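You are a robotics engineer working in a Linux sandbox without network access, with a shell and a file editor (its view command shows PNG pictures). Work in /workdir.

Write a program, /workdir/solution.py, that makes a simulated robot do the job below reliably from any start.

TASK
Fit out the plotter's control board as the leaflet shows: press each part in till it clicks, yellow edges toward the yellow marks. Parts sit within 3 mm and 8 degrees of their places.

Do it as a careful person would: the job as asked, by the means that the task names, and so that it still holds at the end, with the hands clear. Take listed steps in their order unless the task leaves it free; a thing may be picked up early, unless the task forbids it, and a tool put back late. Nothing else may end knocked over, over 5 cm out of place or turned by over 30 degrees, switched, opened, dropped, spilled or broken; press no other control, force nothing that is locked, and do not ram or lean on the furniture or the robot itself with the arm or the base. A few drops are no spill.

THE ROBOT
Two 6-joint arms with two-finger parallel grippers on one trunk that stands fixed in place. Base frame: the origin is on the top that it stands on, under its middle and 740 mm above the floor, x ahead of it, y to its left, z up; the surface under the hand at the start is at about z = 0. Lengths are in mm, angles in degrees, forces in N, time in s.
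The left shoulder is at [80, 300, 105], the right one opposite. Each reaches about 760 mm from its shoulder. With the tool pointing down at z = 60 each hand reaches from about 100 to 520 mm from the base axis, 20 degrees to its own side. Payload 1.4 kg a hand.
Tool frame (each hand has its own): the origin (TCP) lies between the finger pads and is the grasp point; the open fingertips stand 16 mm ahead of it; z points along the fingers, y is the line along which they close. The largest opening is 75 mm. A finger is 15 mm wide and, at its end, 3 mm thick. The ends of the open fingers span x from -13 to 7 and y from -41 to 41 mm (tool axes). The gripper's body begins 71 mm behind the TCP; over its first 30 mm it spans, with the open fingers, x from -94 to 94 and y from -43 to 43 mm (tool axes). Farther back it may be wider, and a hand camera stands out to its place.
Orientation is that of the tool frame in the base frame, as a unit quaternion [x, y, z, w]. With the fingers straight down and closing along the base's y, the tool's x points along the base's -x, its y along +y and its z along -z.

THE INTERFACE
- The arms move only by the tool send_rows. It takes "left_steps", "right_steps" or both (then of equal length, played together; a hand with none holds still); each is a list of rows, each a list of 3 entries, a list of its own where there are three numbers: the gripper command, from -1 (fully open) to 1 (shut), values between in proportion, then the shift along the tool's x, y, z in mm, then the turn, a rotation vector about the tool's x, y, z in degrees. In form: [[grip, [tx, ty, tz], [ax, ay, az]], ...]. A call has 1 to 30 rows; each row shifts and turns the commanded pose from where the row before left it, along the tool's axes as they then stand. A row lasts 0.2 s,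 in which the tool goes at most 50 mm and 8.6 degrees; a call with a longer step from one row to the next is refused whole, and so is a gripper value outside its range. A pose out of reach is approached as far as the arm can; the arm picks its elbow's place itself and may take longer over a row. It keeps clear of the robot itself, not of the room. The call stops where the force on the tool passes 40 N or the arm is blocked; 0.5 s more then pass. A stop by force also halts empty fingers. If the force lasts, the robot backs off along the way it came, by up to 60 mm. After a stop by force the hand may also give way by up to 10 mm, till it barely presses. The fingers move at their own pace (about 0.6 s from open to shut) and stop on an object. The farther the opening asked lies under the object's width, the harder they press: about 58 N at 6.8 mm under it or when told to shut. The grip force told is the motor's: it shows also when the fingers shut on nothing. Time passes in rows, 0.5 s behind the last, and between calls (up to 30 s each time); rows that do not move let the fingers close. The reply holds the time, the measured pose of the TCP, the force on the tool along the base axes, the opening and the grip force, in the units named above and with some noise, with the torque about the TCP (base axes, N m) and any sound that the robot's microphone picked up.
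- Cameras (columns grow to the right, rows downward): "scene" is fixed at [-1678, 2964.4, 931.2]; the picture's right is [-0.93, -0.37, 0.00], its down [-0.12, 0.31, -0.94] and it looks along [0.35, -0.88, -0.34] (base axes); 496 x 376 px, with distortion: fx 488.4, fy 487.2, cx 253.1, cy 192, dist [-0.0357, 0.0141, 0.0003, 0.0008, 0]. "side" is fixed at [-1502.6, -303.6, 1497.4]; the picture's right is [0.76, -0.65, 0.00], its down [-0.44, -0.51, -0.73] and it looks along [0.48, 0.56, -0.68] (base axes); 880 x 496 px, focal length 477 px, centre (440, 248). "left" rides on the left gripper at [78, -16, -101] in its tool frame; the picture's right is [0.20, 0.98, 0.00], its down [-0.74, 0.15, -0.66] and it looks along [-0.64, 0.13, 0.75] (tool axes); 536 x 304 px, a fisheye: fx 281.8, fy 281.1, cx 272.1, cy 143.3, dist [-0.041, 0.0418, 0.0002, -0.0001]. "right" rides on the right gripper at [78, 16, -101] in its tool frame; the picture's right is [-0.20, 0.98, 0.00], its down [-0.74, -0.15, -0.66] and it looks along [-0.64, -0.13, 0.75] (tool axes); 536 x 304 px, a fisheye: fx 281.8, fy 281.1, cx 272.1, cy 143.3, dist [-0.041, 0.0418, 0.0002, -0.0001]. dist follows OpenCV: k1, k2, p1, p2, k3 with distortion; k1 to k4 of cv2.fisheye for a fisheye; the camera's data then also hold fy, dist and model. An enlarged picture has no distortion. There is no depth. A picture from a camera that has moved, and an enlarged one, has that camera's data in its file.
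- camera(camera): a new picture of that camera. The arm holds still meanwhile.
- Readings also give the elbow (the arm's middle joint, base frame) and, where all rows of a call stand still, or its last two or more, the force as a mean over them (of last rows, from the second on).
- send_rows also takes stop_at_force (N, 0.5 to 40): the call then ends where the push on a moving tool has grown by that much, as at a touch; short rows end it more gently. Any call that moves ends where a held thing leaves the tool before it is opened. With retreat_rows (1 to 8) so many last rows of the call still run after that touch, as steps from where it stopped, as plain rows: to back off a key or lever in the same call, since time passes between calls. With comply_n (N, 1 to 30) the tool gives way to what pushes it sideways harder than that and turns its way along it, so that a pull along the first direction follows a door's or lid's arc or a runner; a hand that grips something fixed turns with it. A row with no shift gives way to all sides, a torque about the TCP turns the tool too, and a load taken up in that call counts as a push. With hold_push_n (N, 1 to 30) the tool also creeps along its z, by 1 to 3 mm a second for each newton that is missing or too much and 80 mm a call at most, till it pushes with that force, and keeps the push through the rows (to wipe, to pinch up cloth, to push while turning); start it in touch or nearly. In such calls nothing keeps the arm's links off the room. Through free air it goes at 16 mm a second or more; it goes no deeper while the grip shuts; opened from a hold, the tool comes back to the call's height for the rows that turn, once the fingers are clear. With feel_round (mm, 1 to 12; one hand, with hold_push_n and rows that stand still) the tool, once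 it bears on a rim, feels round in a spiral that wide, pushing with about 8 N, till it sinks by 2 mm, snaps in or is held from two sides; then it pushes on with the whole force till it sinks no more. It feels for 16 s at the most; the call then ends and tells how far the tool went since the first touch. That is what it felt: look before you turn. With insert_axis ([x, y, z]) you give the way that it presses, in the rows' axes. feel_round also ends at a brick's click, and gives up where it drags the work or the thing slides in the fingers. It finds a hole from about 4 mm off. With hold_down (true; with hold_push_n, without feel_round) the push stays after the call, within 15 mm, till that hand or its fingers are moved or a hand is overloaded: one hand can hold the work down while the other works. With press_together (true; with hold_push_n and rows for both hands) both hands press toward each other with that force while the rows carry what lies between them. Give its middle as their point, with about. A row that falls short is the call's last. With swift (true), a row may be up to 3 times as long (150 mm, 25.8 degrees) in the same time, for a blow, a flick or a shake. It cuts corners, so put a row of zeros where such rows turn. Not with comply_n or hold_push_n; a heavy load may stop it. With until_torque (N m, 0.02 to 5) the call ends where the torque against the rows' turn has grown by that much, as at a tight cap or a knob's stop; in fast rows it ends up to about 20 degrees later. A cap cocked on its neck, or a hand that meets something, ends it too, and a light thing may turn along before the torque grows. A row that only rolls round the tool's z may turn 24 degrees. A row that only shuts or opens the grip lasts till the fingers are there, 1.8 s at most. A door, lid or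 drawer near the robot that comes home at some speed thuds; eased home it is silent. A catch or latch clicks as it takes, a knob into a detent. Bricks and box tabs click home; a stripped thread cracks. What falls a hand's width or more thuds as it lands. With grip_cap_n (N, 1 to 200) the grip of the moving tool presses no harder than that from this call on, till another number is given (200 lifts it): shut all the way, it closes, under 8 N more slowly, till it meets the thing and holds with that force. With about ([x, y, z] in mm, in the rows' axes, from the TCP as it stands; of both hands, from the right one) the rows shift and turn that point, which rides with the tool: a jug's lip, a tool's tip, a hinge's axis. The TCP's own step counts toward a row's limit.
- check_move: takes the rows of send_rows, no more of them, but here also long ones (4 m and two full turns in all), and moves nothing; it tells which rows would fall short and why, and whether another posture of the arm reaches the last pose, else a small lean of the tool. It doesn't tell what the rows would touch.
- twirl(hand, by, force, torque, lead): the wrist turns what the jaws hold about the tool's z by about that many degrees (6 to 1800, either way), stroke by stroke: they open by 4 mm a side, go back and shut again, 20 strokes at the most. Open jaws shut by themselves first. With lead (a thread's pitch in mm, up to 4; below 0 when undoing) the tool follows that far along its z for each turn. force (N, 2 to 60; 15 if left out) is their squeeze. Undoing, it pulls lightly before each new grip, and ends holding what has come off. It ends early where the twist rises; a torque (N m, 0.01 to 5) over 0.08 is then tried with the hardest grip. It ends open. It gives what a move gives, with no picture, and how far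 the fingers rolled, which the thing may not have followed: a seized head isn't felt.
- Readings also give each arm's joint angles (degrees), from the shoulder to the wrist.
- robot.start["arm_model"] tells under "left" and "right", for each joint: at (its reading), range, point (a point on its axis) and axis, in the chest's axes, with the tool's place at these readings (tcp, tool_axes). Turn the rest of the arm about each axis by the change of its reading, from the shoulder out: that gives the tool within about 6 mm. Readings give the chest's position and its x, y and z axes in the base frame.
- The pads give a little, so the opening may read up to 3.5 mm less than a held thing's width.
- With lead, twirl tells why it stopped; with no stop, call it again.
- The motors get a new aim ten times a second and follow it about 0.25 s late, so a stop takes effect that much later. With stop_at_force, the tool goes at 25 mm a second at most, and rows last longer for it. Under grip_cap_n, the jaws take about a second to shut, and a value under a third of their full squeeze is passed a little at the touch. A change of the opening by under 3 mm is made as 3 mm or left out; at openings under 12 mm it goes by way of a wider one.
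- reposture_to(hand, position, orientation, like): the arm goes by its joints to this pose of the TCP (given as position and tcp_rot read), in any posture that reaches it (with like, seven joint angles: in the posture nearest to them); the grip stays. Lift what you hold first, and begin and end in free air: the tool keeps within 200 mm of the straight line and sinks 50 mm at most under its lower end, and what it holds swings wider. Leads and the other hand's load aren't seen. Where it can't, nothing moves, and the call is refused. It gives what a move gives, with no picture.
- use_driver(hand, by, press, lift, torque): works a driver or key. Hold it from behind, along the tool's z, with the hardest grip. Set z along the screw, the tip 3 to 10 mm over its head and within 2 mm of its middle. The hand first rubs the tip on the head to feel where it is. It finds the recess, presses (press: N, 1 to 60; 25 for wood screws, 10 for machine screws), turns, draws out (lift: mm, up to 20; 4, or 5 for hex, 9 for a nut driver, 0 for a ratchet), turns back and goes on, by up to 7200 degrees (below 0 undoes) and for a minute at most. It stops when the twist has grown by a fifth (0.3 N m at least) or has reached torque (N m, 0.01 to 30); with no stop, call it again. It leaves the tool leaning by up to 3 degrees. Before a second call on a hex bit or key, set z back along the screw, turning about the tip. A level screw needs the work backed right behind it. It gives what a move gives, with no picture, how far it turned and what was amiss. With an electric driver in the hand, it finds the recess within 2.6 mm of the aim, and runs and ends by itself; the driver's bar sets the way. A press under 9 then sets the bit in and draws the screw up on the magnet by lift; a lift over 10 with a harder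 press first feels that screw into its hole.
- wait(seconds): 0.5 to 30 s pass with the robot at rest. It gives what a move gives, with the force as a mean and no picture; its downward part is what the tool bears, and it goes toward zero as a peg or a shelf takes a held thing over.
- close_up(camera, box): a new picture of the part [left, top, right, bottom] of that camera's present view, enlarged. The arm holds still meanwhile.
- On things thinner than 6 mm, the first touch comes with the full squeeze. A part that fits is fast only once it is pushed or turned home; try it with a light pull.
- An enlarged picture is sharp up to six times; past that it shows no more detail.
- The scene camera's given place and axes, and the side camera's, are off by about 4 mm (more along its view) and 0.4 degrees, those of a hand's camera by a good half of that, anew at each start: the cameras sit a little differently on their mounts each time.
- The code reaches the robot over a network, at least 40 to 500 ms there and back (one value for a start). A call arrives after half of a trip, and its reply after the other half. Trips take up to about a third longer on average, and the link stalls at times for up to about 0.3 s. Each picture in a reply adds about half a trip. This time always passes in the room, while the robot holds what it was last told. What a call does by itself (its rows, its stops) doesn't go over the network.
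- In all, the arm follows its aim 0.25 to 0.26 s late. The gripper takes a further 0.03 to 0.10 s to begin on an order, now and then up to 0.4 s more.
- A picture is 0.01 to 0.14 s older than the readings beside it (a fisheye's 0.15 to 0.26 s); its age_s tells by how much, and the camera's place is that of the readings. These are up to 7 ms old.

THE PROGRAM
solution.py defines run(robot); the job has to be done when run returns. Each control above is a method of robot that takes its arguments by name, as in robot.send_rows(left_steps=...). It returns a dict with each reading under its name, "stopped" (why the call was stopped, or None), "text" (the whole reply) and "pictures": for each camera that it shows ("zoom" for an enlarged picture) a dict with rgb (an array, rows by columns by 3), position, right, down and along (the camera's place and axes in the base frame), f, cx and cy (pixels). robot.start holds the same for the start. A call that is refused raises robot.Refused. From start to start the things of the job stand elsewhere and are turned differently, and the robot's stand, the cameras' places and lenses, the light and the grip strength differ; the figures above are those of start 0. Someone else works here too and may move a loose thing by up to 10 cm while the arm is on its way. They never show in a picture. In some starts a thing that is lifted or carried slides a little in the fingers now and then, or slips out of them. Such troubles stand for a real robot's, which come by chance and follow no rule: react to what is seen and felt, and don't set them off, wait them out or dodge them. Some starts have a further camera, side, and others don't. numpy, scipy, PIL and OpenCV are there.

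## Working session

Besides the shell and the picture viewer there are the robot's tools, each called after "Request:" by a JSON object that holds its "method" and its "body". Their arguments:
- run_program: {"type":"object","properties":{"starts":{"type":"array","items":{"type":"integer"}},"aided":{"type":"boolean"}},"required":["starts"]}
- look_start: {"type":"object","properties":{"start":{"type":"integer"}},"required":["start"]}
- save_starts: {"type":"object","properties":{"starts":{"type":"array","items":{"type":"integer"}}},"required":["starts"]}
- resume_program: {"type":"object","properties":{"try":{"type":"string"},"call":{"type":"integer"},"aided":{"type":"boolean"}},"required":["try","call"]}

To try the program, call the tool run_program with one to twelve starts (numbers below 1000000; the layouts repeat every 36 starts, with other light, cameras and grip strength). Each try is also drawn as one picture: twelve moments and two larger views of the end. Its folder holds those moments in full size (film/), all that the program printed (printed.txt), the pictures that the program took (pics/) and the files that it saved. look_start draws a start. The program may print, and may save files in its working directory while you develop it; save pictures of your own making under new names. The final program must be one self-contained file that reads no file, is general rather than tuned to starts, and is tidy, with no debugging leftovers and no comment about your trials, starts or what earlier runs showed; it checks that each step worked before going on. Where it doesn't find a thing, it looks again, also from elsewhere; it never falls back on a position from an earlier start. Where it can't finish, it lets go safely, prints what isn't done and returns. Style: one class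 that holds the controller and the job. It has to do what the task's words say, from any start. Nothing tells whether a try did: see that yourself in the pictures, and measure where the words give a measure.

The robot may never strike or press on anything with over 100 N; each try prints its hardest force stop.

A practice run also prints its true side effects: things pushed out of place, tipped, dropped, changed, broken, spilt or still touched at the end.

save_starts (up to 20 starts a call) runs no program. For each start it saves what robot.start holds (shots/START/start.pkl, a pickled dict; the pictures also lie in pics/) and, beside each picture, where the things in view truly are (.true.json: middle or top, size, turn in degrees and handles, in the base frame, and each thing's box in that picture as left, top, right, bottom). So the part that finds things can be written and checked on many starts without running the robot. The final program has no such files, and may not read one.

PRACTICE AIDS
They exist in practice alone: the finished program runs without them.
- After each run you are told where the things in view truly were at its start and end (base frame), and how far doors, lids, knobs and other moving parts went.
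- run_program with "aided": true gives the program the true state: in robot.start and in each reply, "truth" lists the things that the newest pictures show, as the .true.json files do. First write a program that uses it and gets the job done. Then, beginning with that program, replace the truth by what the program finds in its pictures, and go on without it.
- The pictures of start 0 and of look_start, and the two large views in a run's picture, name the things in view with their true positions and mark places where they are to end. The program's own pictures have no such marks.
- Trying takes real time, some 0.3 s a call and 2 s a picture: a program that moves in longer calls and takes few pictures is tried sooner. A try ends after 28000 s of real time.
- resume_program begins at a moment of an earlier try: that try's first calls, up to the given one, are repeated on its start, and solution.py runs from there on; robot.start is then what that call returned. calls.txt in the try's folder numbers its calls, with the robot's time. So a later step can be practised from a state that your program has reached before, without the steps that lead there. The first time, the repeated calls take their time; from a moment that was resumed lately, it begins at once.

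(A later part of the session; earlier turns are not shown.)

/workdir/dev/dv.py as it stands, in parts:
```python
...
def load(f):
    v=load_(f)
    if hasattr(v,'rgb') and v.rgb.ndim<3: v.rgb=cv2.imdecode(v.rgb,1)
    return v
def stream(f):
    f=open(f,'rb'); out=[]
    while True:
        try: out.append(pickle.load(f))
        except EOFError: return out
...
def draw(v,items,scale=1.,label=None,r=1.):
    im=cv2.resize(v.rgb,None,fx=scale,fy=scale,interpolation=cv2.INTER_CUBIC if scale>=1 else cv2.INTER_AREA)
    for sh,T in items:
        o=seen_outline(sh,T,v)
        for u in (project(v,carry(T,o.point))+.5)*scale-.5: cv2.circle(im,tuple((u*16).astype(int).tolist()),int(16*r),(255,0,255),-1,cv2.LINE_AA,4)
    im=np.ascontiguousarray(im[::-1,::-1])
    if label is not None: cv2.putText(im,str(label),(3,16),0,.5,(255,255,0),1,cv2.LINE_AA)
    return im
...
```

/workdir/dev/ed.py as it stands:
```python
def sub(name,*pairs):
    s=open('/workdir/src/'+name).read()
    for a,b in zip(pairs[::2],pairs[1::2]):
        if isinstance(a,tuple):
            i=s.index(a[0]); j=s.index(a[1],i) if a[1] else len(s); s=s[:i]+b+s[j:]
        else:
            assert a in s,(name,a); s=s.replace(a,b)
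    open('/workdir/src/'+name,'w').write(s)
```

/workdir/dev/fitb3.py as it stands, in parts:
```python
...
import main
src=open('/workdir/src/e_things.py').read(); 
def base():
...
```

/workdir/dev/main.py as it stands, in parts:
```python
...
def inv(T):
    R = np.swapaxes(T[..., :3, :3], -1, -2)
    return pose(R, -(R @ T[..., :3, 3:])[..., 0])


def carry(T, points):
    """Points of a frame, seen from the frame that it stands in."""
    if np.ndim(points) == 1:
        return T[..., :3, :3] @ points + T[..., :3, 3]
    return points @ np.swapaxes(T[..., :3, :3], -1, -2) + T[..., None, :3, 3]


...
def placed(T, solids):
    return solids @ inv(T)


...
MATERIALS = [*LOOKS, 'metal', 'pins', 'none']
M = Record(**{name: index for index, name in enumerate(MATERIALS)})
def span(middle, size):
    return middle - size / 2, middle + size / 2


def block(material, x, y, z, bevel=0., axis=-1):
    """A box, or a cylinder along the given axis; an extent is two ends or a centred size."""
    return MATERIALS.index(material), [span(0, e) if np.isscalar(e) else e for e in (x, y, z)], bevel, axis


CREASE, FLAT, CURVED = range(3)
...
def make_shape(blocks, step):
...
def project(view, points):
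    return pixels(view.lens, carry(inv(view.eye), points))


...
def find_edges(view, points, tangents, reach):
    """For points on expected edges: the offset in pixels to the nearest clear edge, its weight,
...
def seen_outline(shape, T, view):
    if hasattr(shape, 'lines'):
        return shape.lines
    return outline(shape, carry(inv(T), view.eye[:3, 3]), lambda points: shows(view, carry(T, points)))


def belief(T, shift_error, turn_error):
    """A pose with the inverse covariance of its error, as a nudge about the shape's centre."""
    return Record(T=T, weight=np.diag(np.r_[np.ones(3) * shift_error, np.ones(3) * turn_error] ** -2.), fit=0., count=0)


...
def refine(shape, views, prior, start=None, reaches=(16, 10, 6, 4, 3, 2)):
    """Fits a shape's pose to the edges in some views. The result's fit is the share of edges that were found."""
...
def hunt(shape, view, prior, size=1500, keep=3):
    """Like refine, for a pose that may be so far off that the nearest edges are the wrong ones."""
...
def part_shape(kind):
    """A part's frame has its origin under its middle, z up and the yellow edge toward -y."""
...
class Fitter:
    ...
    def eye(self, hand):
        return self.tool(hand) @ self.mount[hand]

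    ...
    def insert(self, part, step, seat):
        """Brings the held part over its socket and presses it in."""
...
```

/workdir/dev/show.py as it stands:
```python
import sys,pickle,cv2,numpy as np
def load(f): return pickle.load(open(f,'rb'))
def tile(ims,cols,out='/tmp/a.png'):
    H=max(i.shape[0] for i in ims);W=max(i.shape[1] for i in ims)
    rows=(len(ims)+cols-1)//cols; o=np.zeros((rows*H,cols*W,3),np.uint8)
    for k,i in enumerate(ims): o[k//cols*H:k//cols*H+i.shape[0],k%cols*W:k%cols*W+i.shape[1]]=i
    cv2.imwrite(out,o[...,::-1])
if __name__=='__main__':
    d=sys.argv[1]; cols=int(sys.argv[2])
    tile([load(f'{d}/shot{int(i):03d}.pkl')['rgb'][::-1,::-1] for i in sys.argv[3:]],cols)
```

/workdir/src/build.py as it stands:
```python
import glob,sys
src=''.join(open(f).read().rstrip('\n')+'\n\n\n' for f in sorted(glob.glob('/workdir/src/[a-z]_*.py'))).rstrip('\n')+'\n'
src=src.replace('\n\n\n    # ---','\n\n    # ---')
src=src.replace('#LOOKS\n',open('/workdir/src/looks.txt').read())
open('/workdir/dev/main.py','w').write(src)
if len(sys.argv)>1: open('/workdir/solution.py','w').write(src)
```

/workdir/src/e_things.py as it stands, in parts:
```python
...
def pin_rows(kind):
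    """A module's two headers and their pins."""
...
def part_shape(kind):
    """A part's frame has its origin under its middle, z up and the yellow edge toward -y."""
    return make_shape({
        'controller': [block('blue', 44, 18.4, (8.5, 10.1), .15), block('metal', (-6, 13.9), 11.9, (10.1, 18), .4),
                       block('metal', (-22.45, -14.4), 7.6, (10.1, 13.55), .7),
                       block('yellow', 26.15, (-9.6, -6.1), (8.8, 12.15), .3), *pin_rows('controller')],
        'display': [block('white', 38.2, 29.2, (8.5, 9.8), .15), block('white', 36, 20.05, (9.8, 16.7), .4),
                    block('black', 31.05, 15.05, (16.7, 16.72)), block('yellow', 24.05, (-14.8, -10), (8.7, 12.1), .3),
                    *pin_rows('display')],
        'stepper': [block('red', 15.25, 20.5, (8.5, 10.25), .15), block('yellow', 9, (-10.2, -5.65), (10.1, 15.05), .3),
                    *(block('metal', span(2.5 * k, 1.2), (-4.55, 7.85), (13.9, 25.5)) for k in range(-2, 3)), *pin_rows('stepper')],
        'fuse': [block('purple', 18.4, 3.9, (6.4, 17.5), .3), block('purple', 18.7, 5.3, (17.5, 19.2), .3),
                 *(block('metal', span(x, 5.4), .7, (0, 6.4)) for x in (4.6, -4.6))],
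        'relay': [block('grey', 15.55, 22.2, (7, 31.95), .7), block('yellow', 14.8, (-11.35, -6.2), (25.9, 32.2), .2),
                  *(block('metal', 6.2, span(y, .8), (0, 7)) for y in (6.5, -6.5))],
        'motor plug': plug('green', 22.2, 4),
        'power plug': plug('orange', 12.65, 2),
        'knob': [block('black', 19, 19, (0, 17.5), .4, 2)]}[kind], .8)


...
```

View /tmp/a.png

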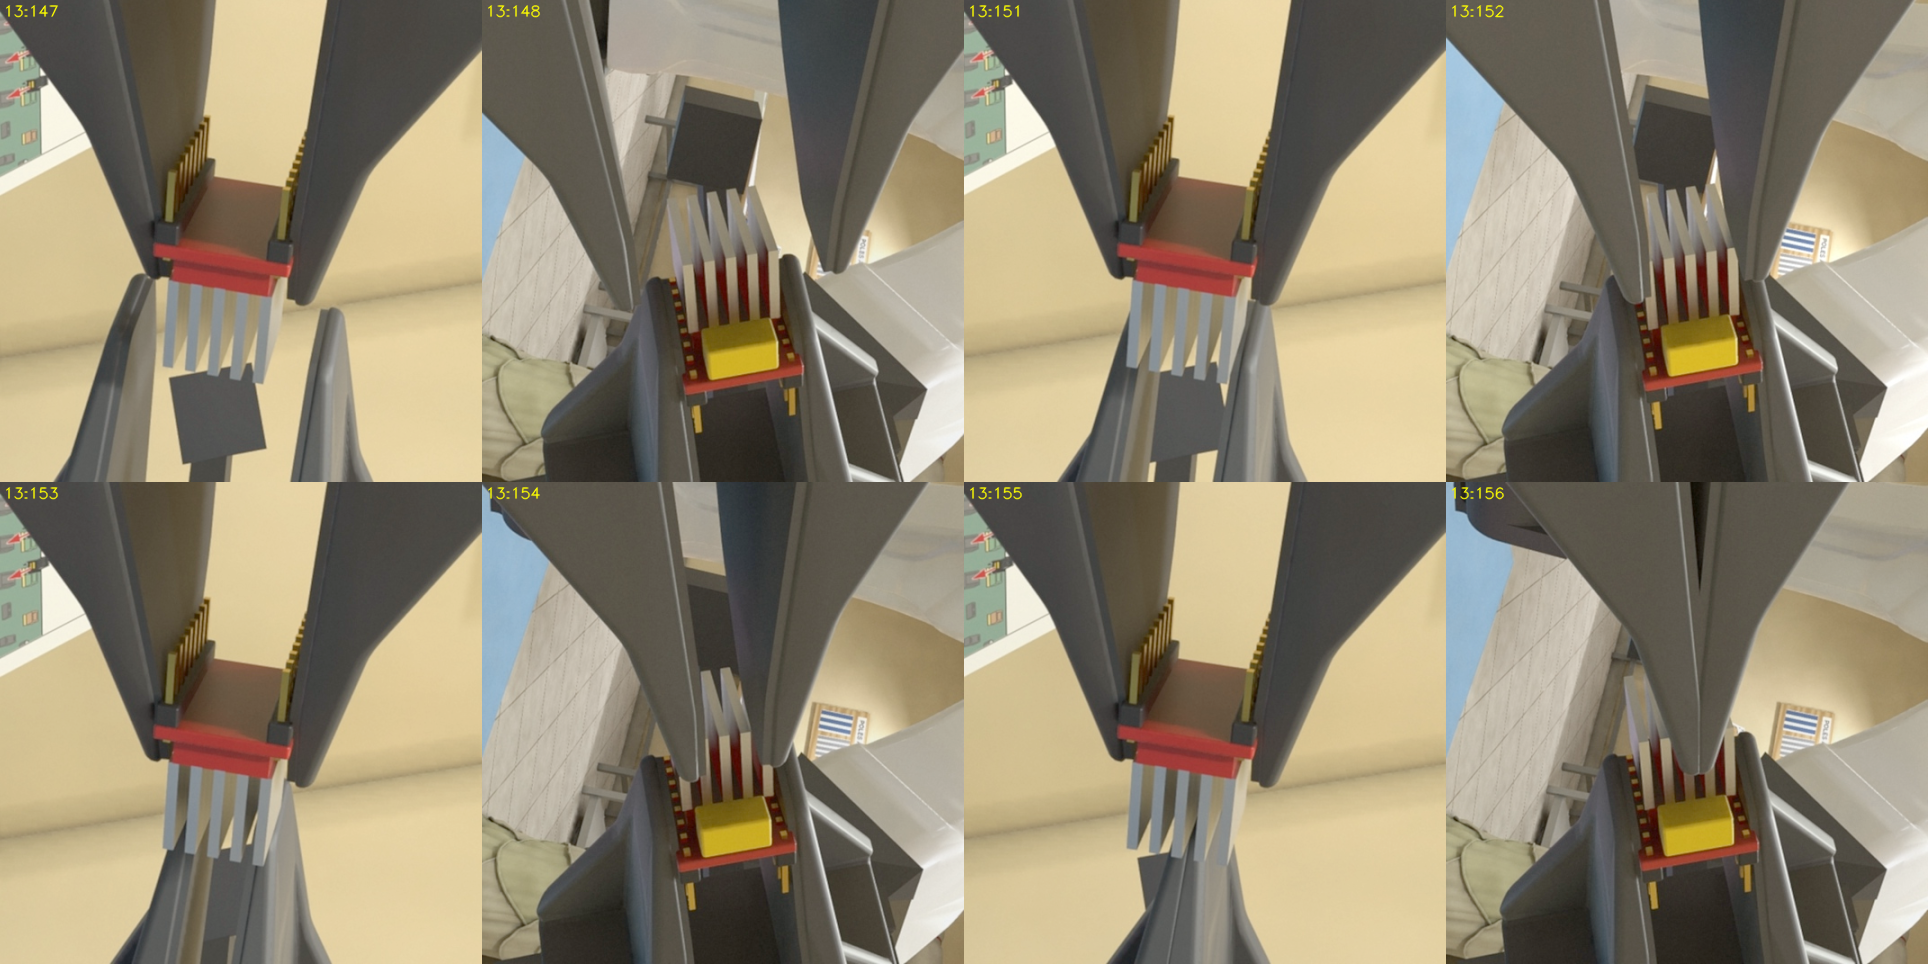

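```bash
cd /workdir/dev; cat > /tmp/tr.py <<'E'
import sys; sys.path.insert(0,'/workdir/dev')
from dv import *
S=load('/workdir/runs/038_start13/state0521.pkl'); p=[p for p in S['parts'] if p.hand][0]; sh=part_shape('stepper')
fits=stream('/workdir/runs/038_start13/fits.pkl'); T0=[T for n,k,T,_ in fits if n==150][-1]
ims=[]
for a,b in ((147,148),(153,154)):
    g,t=(load(f'/workdir/runs/039_start13/view{i}.pkl') for i in (a,b))
    g.blockers=g.blockers[:9]; t.blockers=t.blockers[:9]
    G=hunt(sh,g,belief(g.tool@p.held,2,4)); Tt=hunt(sh,t,belief(T0,3,3))
    print(G.fit,Tt.fit,'tips in part',carry(inv(Tt.T)@t.tool,np.array([[6.8,0,15.6],[-5,0,15.6]])).ravel(), 'giver tips',carry(inv(G.T)@g.tool,np.array([[6.8,0,15.6],[-5,0,15.6]])).ravel())
    for v,T,o,To in ((g,G.T,t,Tt.T),(t,Tt.T,g,G.T)):
        im=draw(v,[(sh,T)],1.4,None,.7)[::-1,::-1].copy()
        for tool,w in ((T@inv(To)@o.tool,o.width),(v.tool,v.width)):
          for s in (1,-1):
            c=carry(tool,np.array([(6.8,0,-12),(6.8,0,15.6),(-5,0,15.6),(-27.5,0,-12)])+(0,s*w/2,0))
            cv2.polylines(im,[(project(v,c)*1.4).round().astype('i4')],False,(255,255,0),1)
        ims.append(im[::-1,::-1].copy())
tile(ims,2)
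E
python3 /tmp/tr.py
```

```text
0.4285385498244146 0.5623639941559276 tips in part [ 0.12 -4.51 18.46  0.16  6.93 21.35] giver tips [-0.1   2.88 17.6  -0.06 -7.4  11.8 ]
0.44396540903976156 0.5761634566908197 tips in part [ 0.47 -7.65 20.87  0.37  3.73 24.  ] giver tips [ 0.1   3.75 17.18  0.15 -6.54 11.41]
```

View /tmp/a.png

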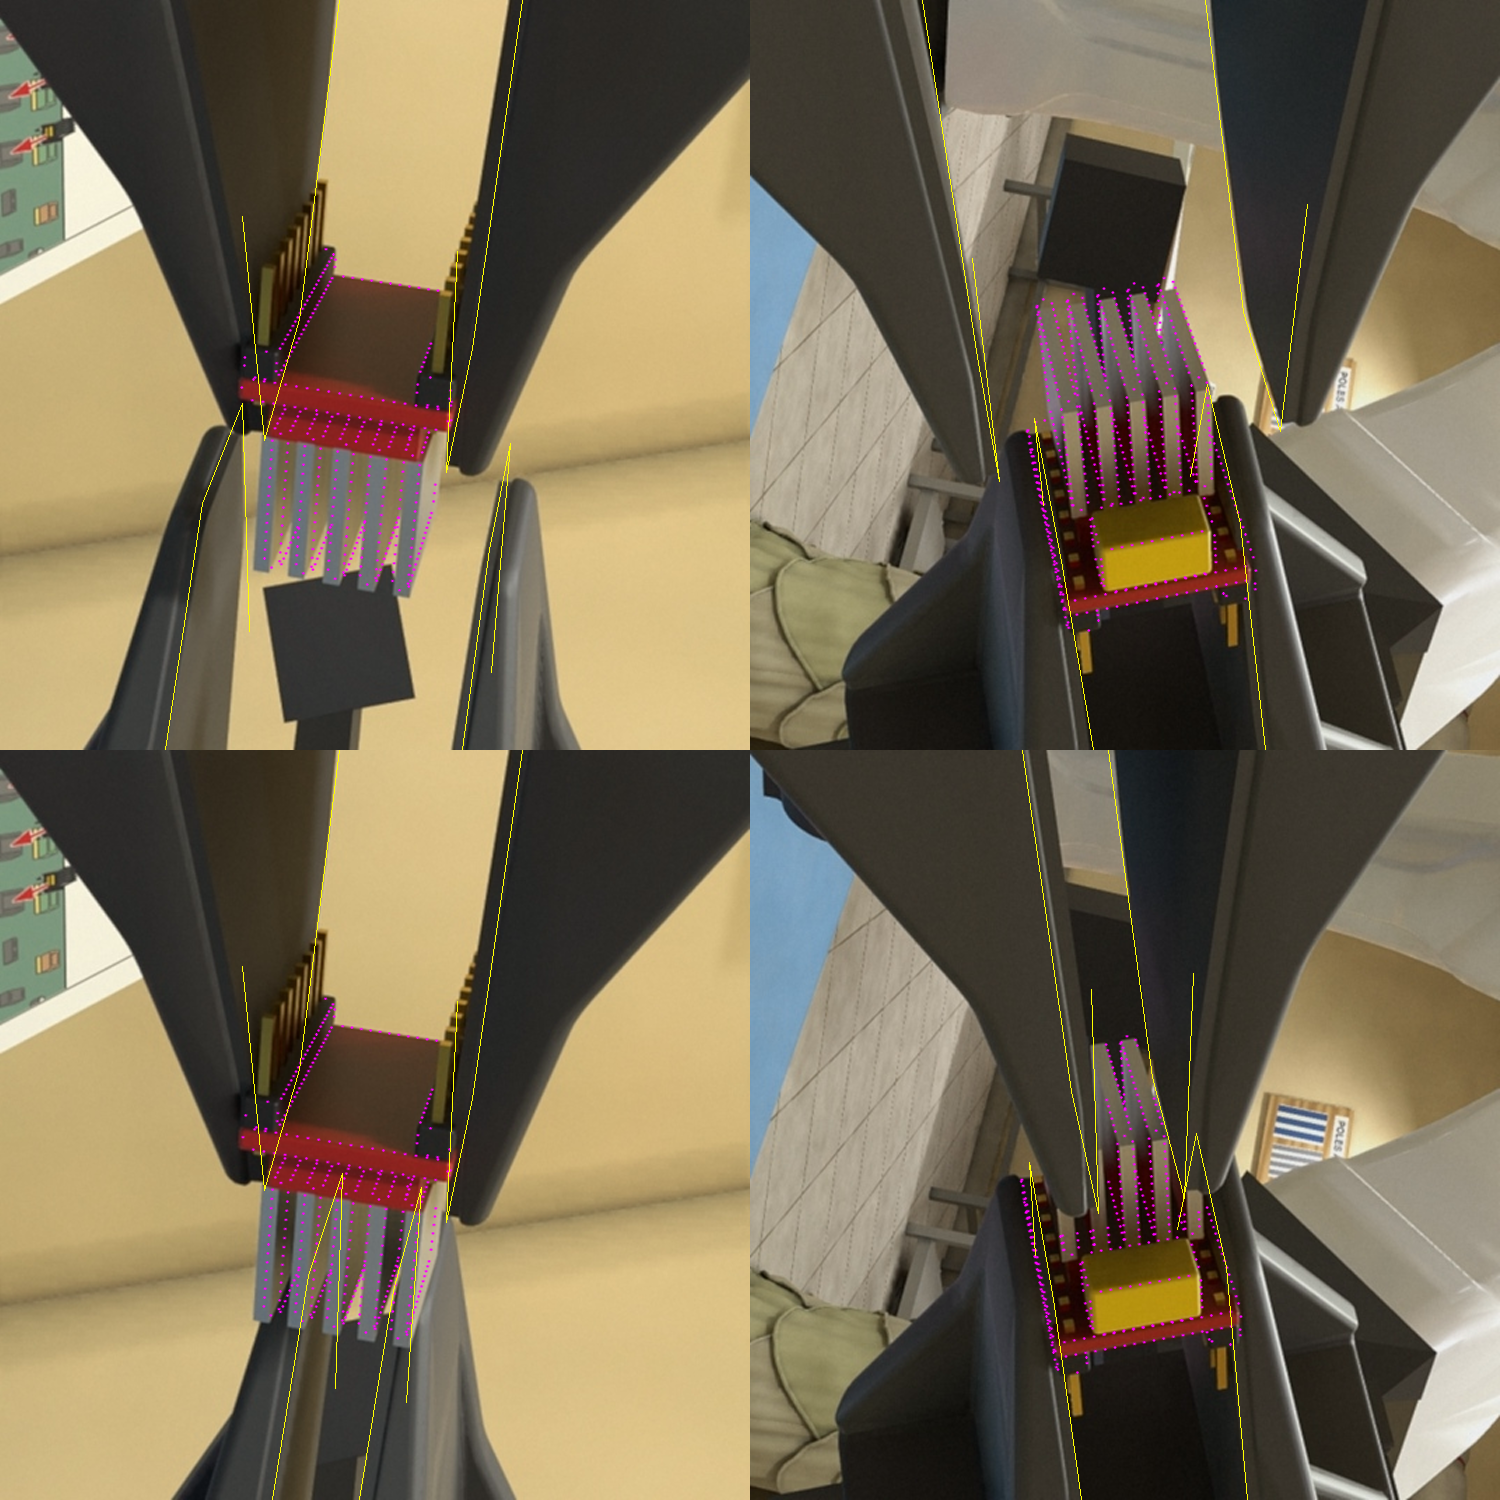

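```bash
cd /workdir/dev; cat ../src/b_shape.py; cat > /tmp/fs.py <<'E'
import sys; sys.path.insert(0,'/workdir/dev')
from dv import *
V=[]
for n in (4,6,9,13):
    d=f'/workdir/runs/038_start{n}'
    for i,k,T,kw in stream(d+'/fits.pkl'):
        if k=='stepper' and ('prior' in kw or 'held' in kw):
            v=load(f'{d}/view{i:03d}.pkl'); v.name=f'{n}:{i}'; V.append((v,kw['prior'] if 0 else T))
print(len(V)); pickle.dump(V,open('/tmp/stv.pkl','wb'))
sh=part_shape('stepper'); print(len(sh.solids))
print(' '.join('%s %.2f'%(v.name,refine(sh,[v],belief(T,3,3),reaches=(2,2)).fit) for v,T in V))
E
python3 /tmp/fs.py
```

```text
# ---------------------------------------------------------------- shapes made of blocks

# Looks of each material after white balance on the bench top: how common it is, the mean of
# (log brightness, red minus blue, green excess) and the six entries of the spread's Cholesky factor.
LOOKS = {
#LOOKS
}
MATERIALS = [*LOOKS, 'metal', 'pins', 'none']
M = Record(**{name: index for index, name in enumerate(MATERIALS)})


def span(middle, size):
    return middle - size / 2, middle + size / 2


def block(material, x, y, z, bevel=0., axis=-1):
    """A box, or a cylinder along the given axis; an extent is two ends or a centred size."""
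    return MATERIALS.index(material), [span(0, e) if np.isscalar(e) else e for e in (x, y, z)], bevel, axis


CREASE, FLAT, CURVED = range(3)


def block_edges(low, high, bevel, axis, step):
    """Samples of a block's edges: point, tangent, the two faces' normals, rounding and sort."""
    middle, half, axes = (low + high) / 2, (high - low) / 2 - bevel, np.eye(3)
    flat = half.min() + bevel < .03

    def spaced(length):
        count = int(max(length, 0) / step + .5)
        return (np.arange(count) + .5) / max(count, 1) * 2 - 1

    if axis >= 0:
        along, u, v, radius = axes[axis], axes[axis - 1], axes[axis - 2], half[axis - 1]
        for a in np.pi * spaced(2 * np.pi * radius):
            out = np.cos(a) * u + np.sin(a) * v
            for s in (1,) if flat else (1, -1):
                yield middle + radius * out + s * half * along, np.cross(along, out), s * along, out, bevel, int(flat)
        for a, s in itertools.product(spaced(2 * half[axis]), (1, -1)):
            yield middle + a * half * along, s * along, u, v, radius + bevel, CURVED
        return
    for k, s, t in itertools.product(range(3), (1, -1), (1, -1)):
        if not (flat and (s if half[k - 1] < half[k - 2] else t) < 0):
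            u, v = s * axes[k - 1], t * axes[k - 2]
            for a in spaced(2 * half[k] - .6):
                yield middle + half * (u + v) + a * (half[k] - .3) * axes[k], axes[k], u, v, bevel, int(flat)


def make_shape(blocks, step):
    material, extent, bevel, axis = map(np.array, zip(*blocks))
    low, high = extent[..., 0].astype(float), extent[..., 1].astype(float)
    samples = [(*edge, k) for k in range(len(blocks)) if material[k] != M.pins
               for edge in block_edges(low[k], high[k], bevel[k], axis[k], step)]
    edges = Record(**dict(zip(('point', 'tangent', 'u', 'v', 'rounding', 'sort', 'block'), map(np.array, zip(*samples)))))
    bulky = (high - low).min(1) > .5
    centre = (low.min(0) + high.max(0)) / 2
    return Record(material=np.append(material, M.none), low=low, high=high, axis=axis, edges=edges, centre=centre,
                  radius=norm(high.max(0) - centre), solids=np.array([*map(cuboid, low[bulky], high[bulky])]),
                  corners=np.concatenate([grid(*e) for e in extent[bulky]]))


def cast(shape, eye, rays, skip=None):
    """For each ray: how far along it the shape is met, which block (-1 for none) and which face."""
    rays = np.where(np.abs(rays) < 1e-6, 1e-6, rays).astype('f4')
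    low, high = (shape.low - eye).astype('f4'), (shape.high - eye).astype('f4')
    a, b = low.T[:, None] / rays.T[..., None], high.T[:, None] / rays.T[..., None]
    enter, leave = np.minimum(a, b), np.maximum(a, b)
    for k in np.nonzero(shape.axis >= 0)[0]:
        across = [shape.axis[k] - 1, shape.axis[k] - 2]
        (x, y), (dx, dy), radius = (low + high)[k, across] / 2, rays[:, across].T, (high - low)[k, across[0]] / 2
        square = dx * dx + dy * dy
        middle, depth = (dx * x + dy * y) / square, radius ** 2 / square - ((dx * y - dy * x) / square) ** 2
        depth = np.sign(depth) * np.sqrt(np.abs(depth))
        enter[across, :, k], leave[across, :, k] = middle - depth, middle + depth
    near, each = enter.max(0), np.arange(len(rays))
    near[(near > leave.min(0)) | (near < 0)] = np.inf
    if skip is not None:
        near[each, skip] = np.inf
    first = near.argmin(1)
    return near[each, first], np.where(np.isfinite(near[each, first]), first, -1), enter[:, each, first].argmax(0)


def outline(shape, eye, wanted=None):
    """The edge samples that show from an eye in the shape's frame, with the materials on both sides."""
    e = shape.edges
    toward = unit(eye - e.point)
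    a, b = (e.u * toward).sum(1) > 0, (e.v * toward).sum(1) > 0
    out = np.cross(e.tangent, toward)
    shows = (a | b | (e.sort != CREASE)) & (norm(out) > .15)
    out = unit(out) * np.where(e.sort == CURVED, 1, np.sign((out * (e.u + e.v)).sum(1)))[:, None]
    point = e.point + e.rounding[:, None] * np.where((a & b & (e.sort == CREASE))[:, None], (e.u + e.v) * .5 ** .5, out)
    i = np.nonzero(shows if wanted is None else shows & wanted(point))[0]
    i = i[cast(shape, eye, point[i] - eye, e.block[i])[0] > 1 - .25 / norm(point[i] - eye)]
    beyond = .35 + .42 * (e.rounding * (e.sort != CURVED))[i, None]
    _, inner, inner_face = cast(shape, eye, point[i] - eye - .35 * out[i])
    _, outer, outer_face = cast(shape, eye, point[i] - eye + beyond * out[i])
    inner, outer = shape.material[inner], shape.material[outer]
    keep = ((inner != outer) | (inner_face != outer_face)) & (inner != M.pins) & (outer != M.pins)
    i = i[keep]
    return Record(index=i, point=point[i], tangent=e.tangent[i], out=out[i], inner=inner[keep], outer=outer[keep])
128
11
4:79 0.56 4:84 0.57 4:85 0.55 4:86 0.72 4:87 0.71 4:88 0.70 4:89 0.75 4:90 0.78 4:91 0.72 4:92 0.72 4:93 0.66 4:94 0.59 4:95 0.59 4:96 0.67 4:97 0.69 4:111 0.63 4:112 0.60 4:113 0.50 4:114 0.47 4:115 0.63 4:116 0.51 4:117 0.70 4:118 0.73 4:119 0.71 4:136 0.60 4:137 0.61 4:138 0.80 4:139 0.80 4:152 0.74 4:153 0.63 4:154 0.55 4:155 0.54 4:156 0.60 4:157 0.68 4:158 0.66 4:159 0.68 4:160 0.67 6:228 0.71 6:229 0.57 6:230 0.49 6:231 0.52 6:232 0.70 6:233 0.61 6:234 0.62 6:235 0.67 6:236 0.70 6:250 0.78 6:251 0.63 6:252 0.60 6:253 0.57 6:254 0.53 6:255 0.58 6:256 0.55 6:257 0.75 6:258 0.73 9:97 0.54 9:98 0.47 9:99 0.50 9:100 0.55 9:101 0.58 9:102 0.53 9:103 0.51 9:104 0.60 9:105 0.63 9:113 0.53 9:114 0.51 9:115 0.46 9:116 0.46 9:117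 0.66 9:118 0.53 9:119 0.54 9:120 0.70 9:121 0.69 9:135 0.54 9:140 0.73 9:141 0.74 9:142 0.70 9:143 0.64 9:144 0.64 9:145 0.64 9:146 0.63 9:147 0.63 9:148 0.59 13:82 0.60 13:83 0.48 13:87 0.59 13:88 0.44 13:92 0.57 13:93 0.49 13:94 0.60 13:95 0.64 13:96 0.65 13:97 0.59 13:98 0.60 13:99 0.55 13:100 0.64 13:108 0.55 13:109 0.43 13:113 0.57 13:114 0.49 13:118 0.59 13:119 0.49 13:123 0.59 13:124 0.49 13:125 0.47 13:126 0.45 13:127 0.79 13:128 0.69 13:129 0.68 13:130 0.80 13:131 0.76 13:144 0.52 13:145 0.48 13:146 0.41 13:147 0.42 13:148 0.67 13:149 0.61 13:150 0.59 13:151 0.50 13:152 0.67 13:153 0.53 13:154 0.52 13:155 0.52 13:156 0.71 13:157 0.63 13:158 0.62 13:159 0.75 13:160 0.74
```

```bash
cd /workdir/dev; cat > /tmp/fs2.py <<'E'
import sys; sys.path.insert(0,'/workdir/dev')
from dv import *
V=pickle.load(open('/tmp/stv.pkl','rb'))[int(sys.argv[1])::4]
P=dict(pw=15.25,pl=20.5,p0=8.5,p1=10.25,yw=9,y0=-10.2,y1=-5.65,yz=15.05,pitch=2.5,ft=1.2,f0=-4.55,f1=7.85,fz=25.5,bw=11.2,b0=-4.55,b1=7.85,bz=13.9,hx=6.35,hw=2.45,hl=20.2,hz=6.2)
def mk(p):
    p=Record(**p)
    return make_shape([block('red',p.pw,p.pl,(p.p0,p.p1),.15),block('yellow',p.yw,(p.y0,p.y1),(p.p1-.15,p.yz),.3),block('red',p.bw,(p.b0,p.b1),(p.p1,p.bz),.1),
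      *(block('metal',span(p.pitch*k,p.ft),(p.f0,p.f1),(p.bz,p.fz)) for k in range(-2,3)),
      *(b for s in(1,-1) for b in(block('black',span(s*p.hx,p.hw),p.hl,(p.hz,p.p0),.2),block('pins',span(s*p.hx,.6),18.35,(0,p.hz))))],.8)
sh=mk(P); Ts=[]
def rehunt():
    global Ts
    Ts=[max((hunt(sh,v,belief(T,s,s),size=500) for s in (1,3)),key=lambda r:r.fit).T for (v,_),T in zip(V,Ts or [T for v,T in V])]
def ev(p,keep=False):
    global Ts
    s=mk(p); R=[refine(s,[v],belief(T,3,3),reaches=(3,2)) for (v,_),T in zip(V,Ts)]
    if keep: Ts=[r.T for r in R]
    return np.mean([r.fit for r in R])
for rnd,d in enumerate((.4,.25,.15,.1)):
    sh=mk(P); rehunt(); best=ev(P,True); best=ev(P)
    for k in P:
        if k in('pl',): continue
        for s in (1,-1):
            moved=False
            while True:
                q={**P,k:P[k]+s*d*(.25 if k=='pitch' else 1)}; e=ev(q)
                if e>best+.0005: P=q; ev(P,True); best=ev(P); moved=True
                else: break
            if moved: break
    print('%.3f'%best,{k:round(x,2) for k,x in P.items()},flush=True)
E
(timeout 560 python3 /tmp/fs2.py 0 > /tmp/o0.txt & timeout 560 python3 /tmp/fs2.py 2 > /tmp/o1.txt; wait); cat /tmp/o0.txt /tmp/o1.txt
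```

```text
0.641 {'pw': 15.25, 'pl': 20.5, 'p0': 8.5, 'p1': 10.25, 'yw': 9, 'y0': -10.2, 'y1': -5.65, 'yz': 15.05, 'pitch': 2.6, 'ft': 1.2, 'f0': -4.55, 'f1': 7.85, 'fz': 25.5, 'bw': 11.2, 'b0': -4.55, 'b1': 8.25, 'bz': 13.9, 'hx': 6.35, 'hw': 2.45, 'hl': 20.6, 'hz': 6.2}
0.655 {'pw': 15.0, 'pl': 20.5, 'p0': 8.5, 'p1': 10.25, 'yw': 9, 'y0': -10.2, 'y1': -5.65, 'yz': 15.05, 'pitch': 2.6, 'ft': 1.2, 'f0': -4.55, 'f1': 7.85, 'fz': 25.5, 'bw': 11.2, 'b0': -4.55, 'b1': 8.25, 'bz': 13.9, 'hx': 6.35, 'hw': 2.45, 'hl': 20.6, 'hz': 6.2}
0.678 {'pw': 15.0, 'pl': 20.5, 'p0': 8.5, 'p1': 10.4, 'yw': 9, 'y0': -10.2, 'y1': -5.65, 'yz': 15.05, 'pitch': 2.64, 'ft': 1.35, 'f0': -4.7, 'f1': 8.0, 'fz': 25.5, 'bw': 11.2, 'b0': -4.7, 'b1': 8.4, 'bz': 13.6, 'hx': 6.35, 'hw': 2.45, 'hl': 20.45, 'hz': 6.2}
0.702 {'pw': 15.1, 'pl': 20.5, 'p0': 8.5, 'p1': 10.3, 'yw': 9, 'y0': -10.2, 'y1': -5.65, 'yz': 15.05, 'pitch': 2.66, 'ft': 1.25, 'f0': -4.8, 'f1': 8.6, 'fz': 25.4, 'bw': 11.2, 'b0': -4.7, 'b1': 8.6, 'bz': 13.6, 'hx': 6.35, 'hw': 2.55, 'hl': 20.45, 'hz': 6.2}
0.671 {'pw': 15.25, 'pl': 20.5, 'p0': 8.5, 'p1': 10.25, 'yw': 9, 'y0': -10.2, 'y1': -5.25, 'yz': 15.05, 'pitch': 2.6, 'ft': 1.2, 'f0': -4.55, 'f1': 7.85, 'fz': 25.5, 'bw': 10.8, 'b0': -4.55, 'b1': 8.25, 'bz': 13.9, 'hx': 6.35, 'hw': 2.45, 'hl': 20.2, 'hz': 5.8}
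0.694 {'pw': 15.25, 'pl': 20.5, 'p0': 8.5, 'p1': 10.25, 'yw': 9, 'y0': -10.2, 'y1': -5.5, 'yz': 15.05, 'pitch': 2.66, 'ft': 1.2, 'f0': -4.55, 'f1': 7.85, 'fz': 25.5, 'bw': 10.8, 'b0': -4.55, 'b1': 8.5, 'bz': 13.65, 'hx': 6.35, 'hw': 2.45, 'hl': 20.45, 'hz': 5.8}
0.725 {'pw': 15.1, 'pl': 20.5, 'p0': 8.5, 'p1': 10.4, 'yw': 9.15, 'y0': -10.2, 'y1': -5.5, 'yz': 15.05, 'pitch': 2.66, 'ft': 1.35, 'f0': -4.7, 'f1': 7.85, 'fz': 25.35, 'bw': 11.1, 'b0': -5.0, 'b1': 8.8, 'bz': 13.65, 'hx': 6.35, 'hw': 2.45, 'hl': 20.45, 'hz': 5.8}
0.730 {'pw': 15.1, 'pl': 20.5, 'p0': 8.5, 'p1': 10.4, 'yw': 9.15, 'y0': -10.2, 'y1': -5.5, 'yz': 15.05, 'pitch': 2.66, 'ft': 1.35, 'f0': -4.6, 'f1': 7.95, 'fz': 25.35, 'bw': 11.1, 'b0': -5.0, 'b1': 8.8, 'bz': 13.65, 'hx': 6.35, 'hw': 2.45, 'hl': 20.45, 'hz': 5.8}
```

```bash
cd /workdir/dev; cat > faces.py <<'E'
# bundle fit of each block's faces, from the close-ups of runs:  python3 faces.py KIND RUNGLOB...
from dv import *
kind=sys.argv[1]; G=[]
for d in sorted(sum((glob.glob(f'/workdir/runs/{g}') for g in sys.argv[2:]),[])):
    F=[f for f in stream(d+'/fits.pkl') if f[1]==kind and np.isfinite(f[2]).all()]; L=lambda i:load(f'{d}/view{i:03d}.pkl'); pairs=0
    for a,b in zip(F,F[1:]+[None]):
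        if 'prior' in a[3] or 'held' in a[3]: G.append(([L(a[0])],a[2]))
        elif b and b[0]==a[0]+1 and not b[3] and pairs<10:
            v,w=L(a[0]),L(b[0])
            if v.tag==w.tag=='seat' and v.hand!=w.hand:
                M_=a[2]@inv(b[2]); w.eye=M_@w.eye; w.blockers=placed(M_,w.blockers); w.blockers=np.r_[w.blockers,v.blockers[:9]]; G.append(([v,w],a[2])); pairs+=1
G=[G[i] for i in np.random.default_rng(0).permutation(len(G))[:90]]
sh0=part_shape(kind); blocks=[[int(m),np.c_[l,h],None,int(ax)] for m,l,h,ax in zip(sh0.material,sh0.low,sh0.high,sh0.axis)]
bev=[(sh0.edges.rounding[(sh0.edges.block==k)&(sh0.edges.sort!=CURVED)].tolist()+[0])[0] for k in range(len(blocks))]
mk=lambda x:make_shape([(b[0],e.tolist(),bv,b[3]) for b,e,bv in zip(blocks,x.reshape(-1,3,2),bev)],.8)
x0=np.array([b[1] for b in blocks]).ravel(); x=x0.copy(); Ts=[T for _,T in G]; n=len(x); flat=np.repeat((sh0.high-sh0.low).min(1)<.1,6)
for it,reach in enumerate((6,5,4,4,3,3,2,2)):
    sh=mk(x); H=np.eye(n)/.5**2; g=H@(x0-x); fits=[]
    for j,(vs,_) in enumerate(G):
        if it in(0,3) and len(vs)==1: r=hunt(sh,vs[0],belief(Ts[j],2,2),size=500)
        else: r=refine(sh,vs,belief(Ts[j],3,3),reaches=(reach,2))
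        T=Ts[j]=r.T; fits.append((len(vs),r.fit))
        if r.fit<.5 or r.count<80: continue
        rows=[]
        for v in vs:
            l=seen_outline(sh,T,v)
            if len(l.index)<6: continue
            p=carry(T,l.point); off,st,rate=find_edges(v,p,l.tangent@T[:3,:3].T,reach); loc=rate@T[:3,:3]; e=sh.edges; Jx=np.zeros((len(p),n))
            for u in (e.u[l.index],e.v[l.index]):
                ax=np.abs(u).argmax(1); r_=np.arange(len(p)); ok=sh.axis[e.block[l.index]]<0
                Jx[r_,e.block[l.index]*6+ax*2+(u[r_,ax]>0)]+=loc[r_,ax]*ok
            w=st*np.where(l.inner==l.outer,.4,1)/(1+(off/(.6*reach))**2)**2/20
            rows.append((np.c_[rate,np.radians(np.cross(p-carry(T,sh.centre),rate)),Jx],off,w))
        J,off,w=(np.concatenate(a) for a in zip(*rows)); A=(J.T*w)@J; b=(J.T*w)@off; K=A[6:,:6]@np.linalg.inv(A[:6,:6]+1e-3*np.eye(6))
        H+=A[6:,6:]-K@A[:6,6:]; g+=b[6:]-K@b[:6]
    step=np.linalg.solve(H,g)*1.3; step[flat&(np.arange(n)%6>3)]=0; x+=step; fits=np.array(fits)
    if it in(0,7): print(kind,it,'single %d %.3f pairs %d %.3f'%((fits[:,0]==1).sum(),fits[fits[:,0]==1,1].mean(),(fits[:,0]==2).sum(),fits[fits[:,0]==2,1].mean()))
sd=np.sqrt(np.diag(np.linalg.inv(H)))
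for k,b in enumerate(blocks):
    if b[0]!=M.pins and b[3]<0: print(MATERIALS[b[0]].ljust(7),' '.join('%6.2f%s'%(x[i],'?' if sd[i]>.25 else '*' if abs(x[i]-x0[i])>.15 else ' ') for i in range(6*k,6*k+6)))
E
python3 - <<'E'
from ed import sub
sub('e_things.py',"""block('yellow', 9, (-10.2, -5.65), (10.1, 15.05), .3),
                    *(block('metal', span(2.5 * k, 1.2), (-4.55, 7.85), (13.9, 25.5)) for k in range(-2, 3)), *pin_rows('stepper')],""",
"""block('yellow', 9, (-10.2, -5.6), (10.1, 15.05), .3),
                    block('red', 11.1, (-4.8, 8.7), (10.25, 13.65), .1), *pin_rows('stepper'),
                    *(block('metal', span(2.66 * k, 1.3), (-4.8, 8.6), (13.65, 25.4)) for k in range(-2, 3))],""")
E
cd ..; python3 src/build.py; cd dev; (python3 faces.py stepper '038_*' > /tmp/o0.txt & python3 faces.py fuse '03[68]_*' > /tmp/o1.txt; wait); cat /tmp/o0.txt /tmp/o1.txt
```

```text
stepper 0 single 67 0.668 pairs 23 0.765
stepper 7 single 67 0.737 pairs 23 0.789
red      -7.75    7.71  -10.43*  10.03*   8.60   10.42*
yellow   -4.57    4.55  -10.42*  -5.71   10.30*  15.11 
red      -5.56    5.51   -4.90    8.93*  10.39   13.70 
black     5.05    7.70  -10.43*  10.00    6.27    8.69*
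black    -7.64   -5.03  -10.42*  10.01    6.35*   8.67*
metal    -6.05   -4.73   -4.73    8.83*  13.46*  25.18*
metal    -3.36   -2.03   -4.87    8.85*  13.68   25.18*
metal    -0.66    0.67   -4.81    8.85*  13.67   25.17*
metal     2.03    3.37   -4.68    8.84*  13.74   25.16*
metal     4.74    6.06   -4.74    8.89*  13.57   25.13*
fuse 0 single 73 0.359 pairs 17 0.741
fuse 7 single 73 0.378 pairs 17 0.770
purple   -9.14    9.12   -2.17*   2.23*   6.52   17.59?
purple   -9.40    9.34   -2.76    2.77   17.42?  19.34 
metal     1.95    7.23   -0.42    0.38   -0.12    6.37 
metal    -7.18   -1.93   -0.44    0.41   -0.10    6.39?
```

```bash
cd /workdir/dev; (for k in controller relay fuse; do python3 faces.py "$k" '038_*'; done > /tmp/o0.txt & for k in display "motor plug" "power plug"; do python3 faces.py "$k" '038_*' $([ "$k" = "power plug" ] && echo '036_*'); done > /tmp/o1.txt 2>&1; wait); cat /tmp/o0.txt /tmp/o1.txt
```

```text
controller 0 single 48 0.743 pairs 42 0.765
controller 7 single 48 0.753 pairs 42 0.779
blue    -22.08   22.06   -9.31    9.26    8.52   10.01 
metal    -6.03   13.96   -6.05    5.85   10.27*  18.03 
metal   -22.54  -14.09*  -3.78    4.03*  10.26*  13.41 
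yellow  -13.10   13.15   -9.69   -6.15    8.79   12.15 
black   -19.16*  19.04    6.48    8.89    6.12    8.58 
black   -19.24*  19.08   -8.83   -6.39    6.09    8.47?
relay 0 single 32 0.702 pairs 25 0.715
relay 7 single 32 0.735 pairs 25 0.724
grey     -7.76    7.66  -11.07   11.14    7.16*  31.90 
yellow   -7.07*   7.48  -11.35   -6.29   25.92   32.20 
metal    -3.01    3.02?   6.04    6.87   -0.09?   6.98?
metal    -3.20    2.88*  -6.87   -6.02   -0.01    6.99?
fuse 0 single 39 0.683 pairs 24 0.719
fuse 7 single 39 0.760 pairs 24 0.751
purple   -9.10    9.10   -2.23*   2.19*   6.53   17.30*
purple   -9.36    9.37   -2.67    2.82*  17.72*  19.27 
metal     1.92    7.19   -0.42    0.37   -0.08    6.37 
metal    -7.17   -1.95   -0.47    0.41   -0.05    6.34 
display 0 single 33 0.796 pairs 48 0.810
display 7 single 33 0.853 pairs 48 0.843
white   -19.18   19.15  -14.61   14.63    8.63    9.99*
white   -18.18*  18.13  -10.09   10.13    9.61*  16.38*
black   -15.57   15.56   -7.44    7.57   16.70?  16.72 
yellow  -12.03   12.09  -14.93  -10.16*   8.91*  12.02 
black   -10.19?  10.23?  10.98?  13.44?   6.15?   8.48 
black   -10.18?  10.16? -13.37? -10.96?   6.26?   8.56?
motor plug 0 single 63 0.746 pairs 27 0.750
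motor plug 7 single 63 0.767 pairs 27 0.762
green   -11.07   11.18   -6.50    6.49    7.87   23.55*
green    -9.88    9.98   -3.38    3.38   -0.10    8.60?
yellow  -10.18*  10.37   -6.84   -2.70   19.62   23.83*
black    -9.12   -5.84   -0.01    4.01   23.95?  23.97 
black    -4.08   -0.79   -0.03    4.00   23.95?  23.97 
black     0.96    4.26   -0.04    3.99   23.95?  23.97 
black     6.00    9.33*  -0.06    3.98   23.95?  23.97 
power plug 0 single 24 0.728 pairs 10 0.772
power plug 7 single 24 0.763 pairs 10 0.785
orange   -6.34    6.16*  -6.65*   6.45    7.89   23.94 
orange   -5.27    5.11   -3.46    3.36   -0.01    8.60?
yellow   -5.48    5.66   -6.93   -2.77   19.87*  24.14 
black    -4.14   -0.85   -0.04    3.98   23.95?  23.97 
black     0.98    4.27   -0.09    3.92   23.95?  23.97 
```

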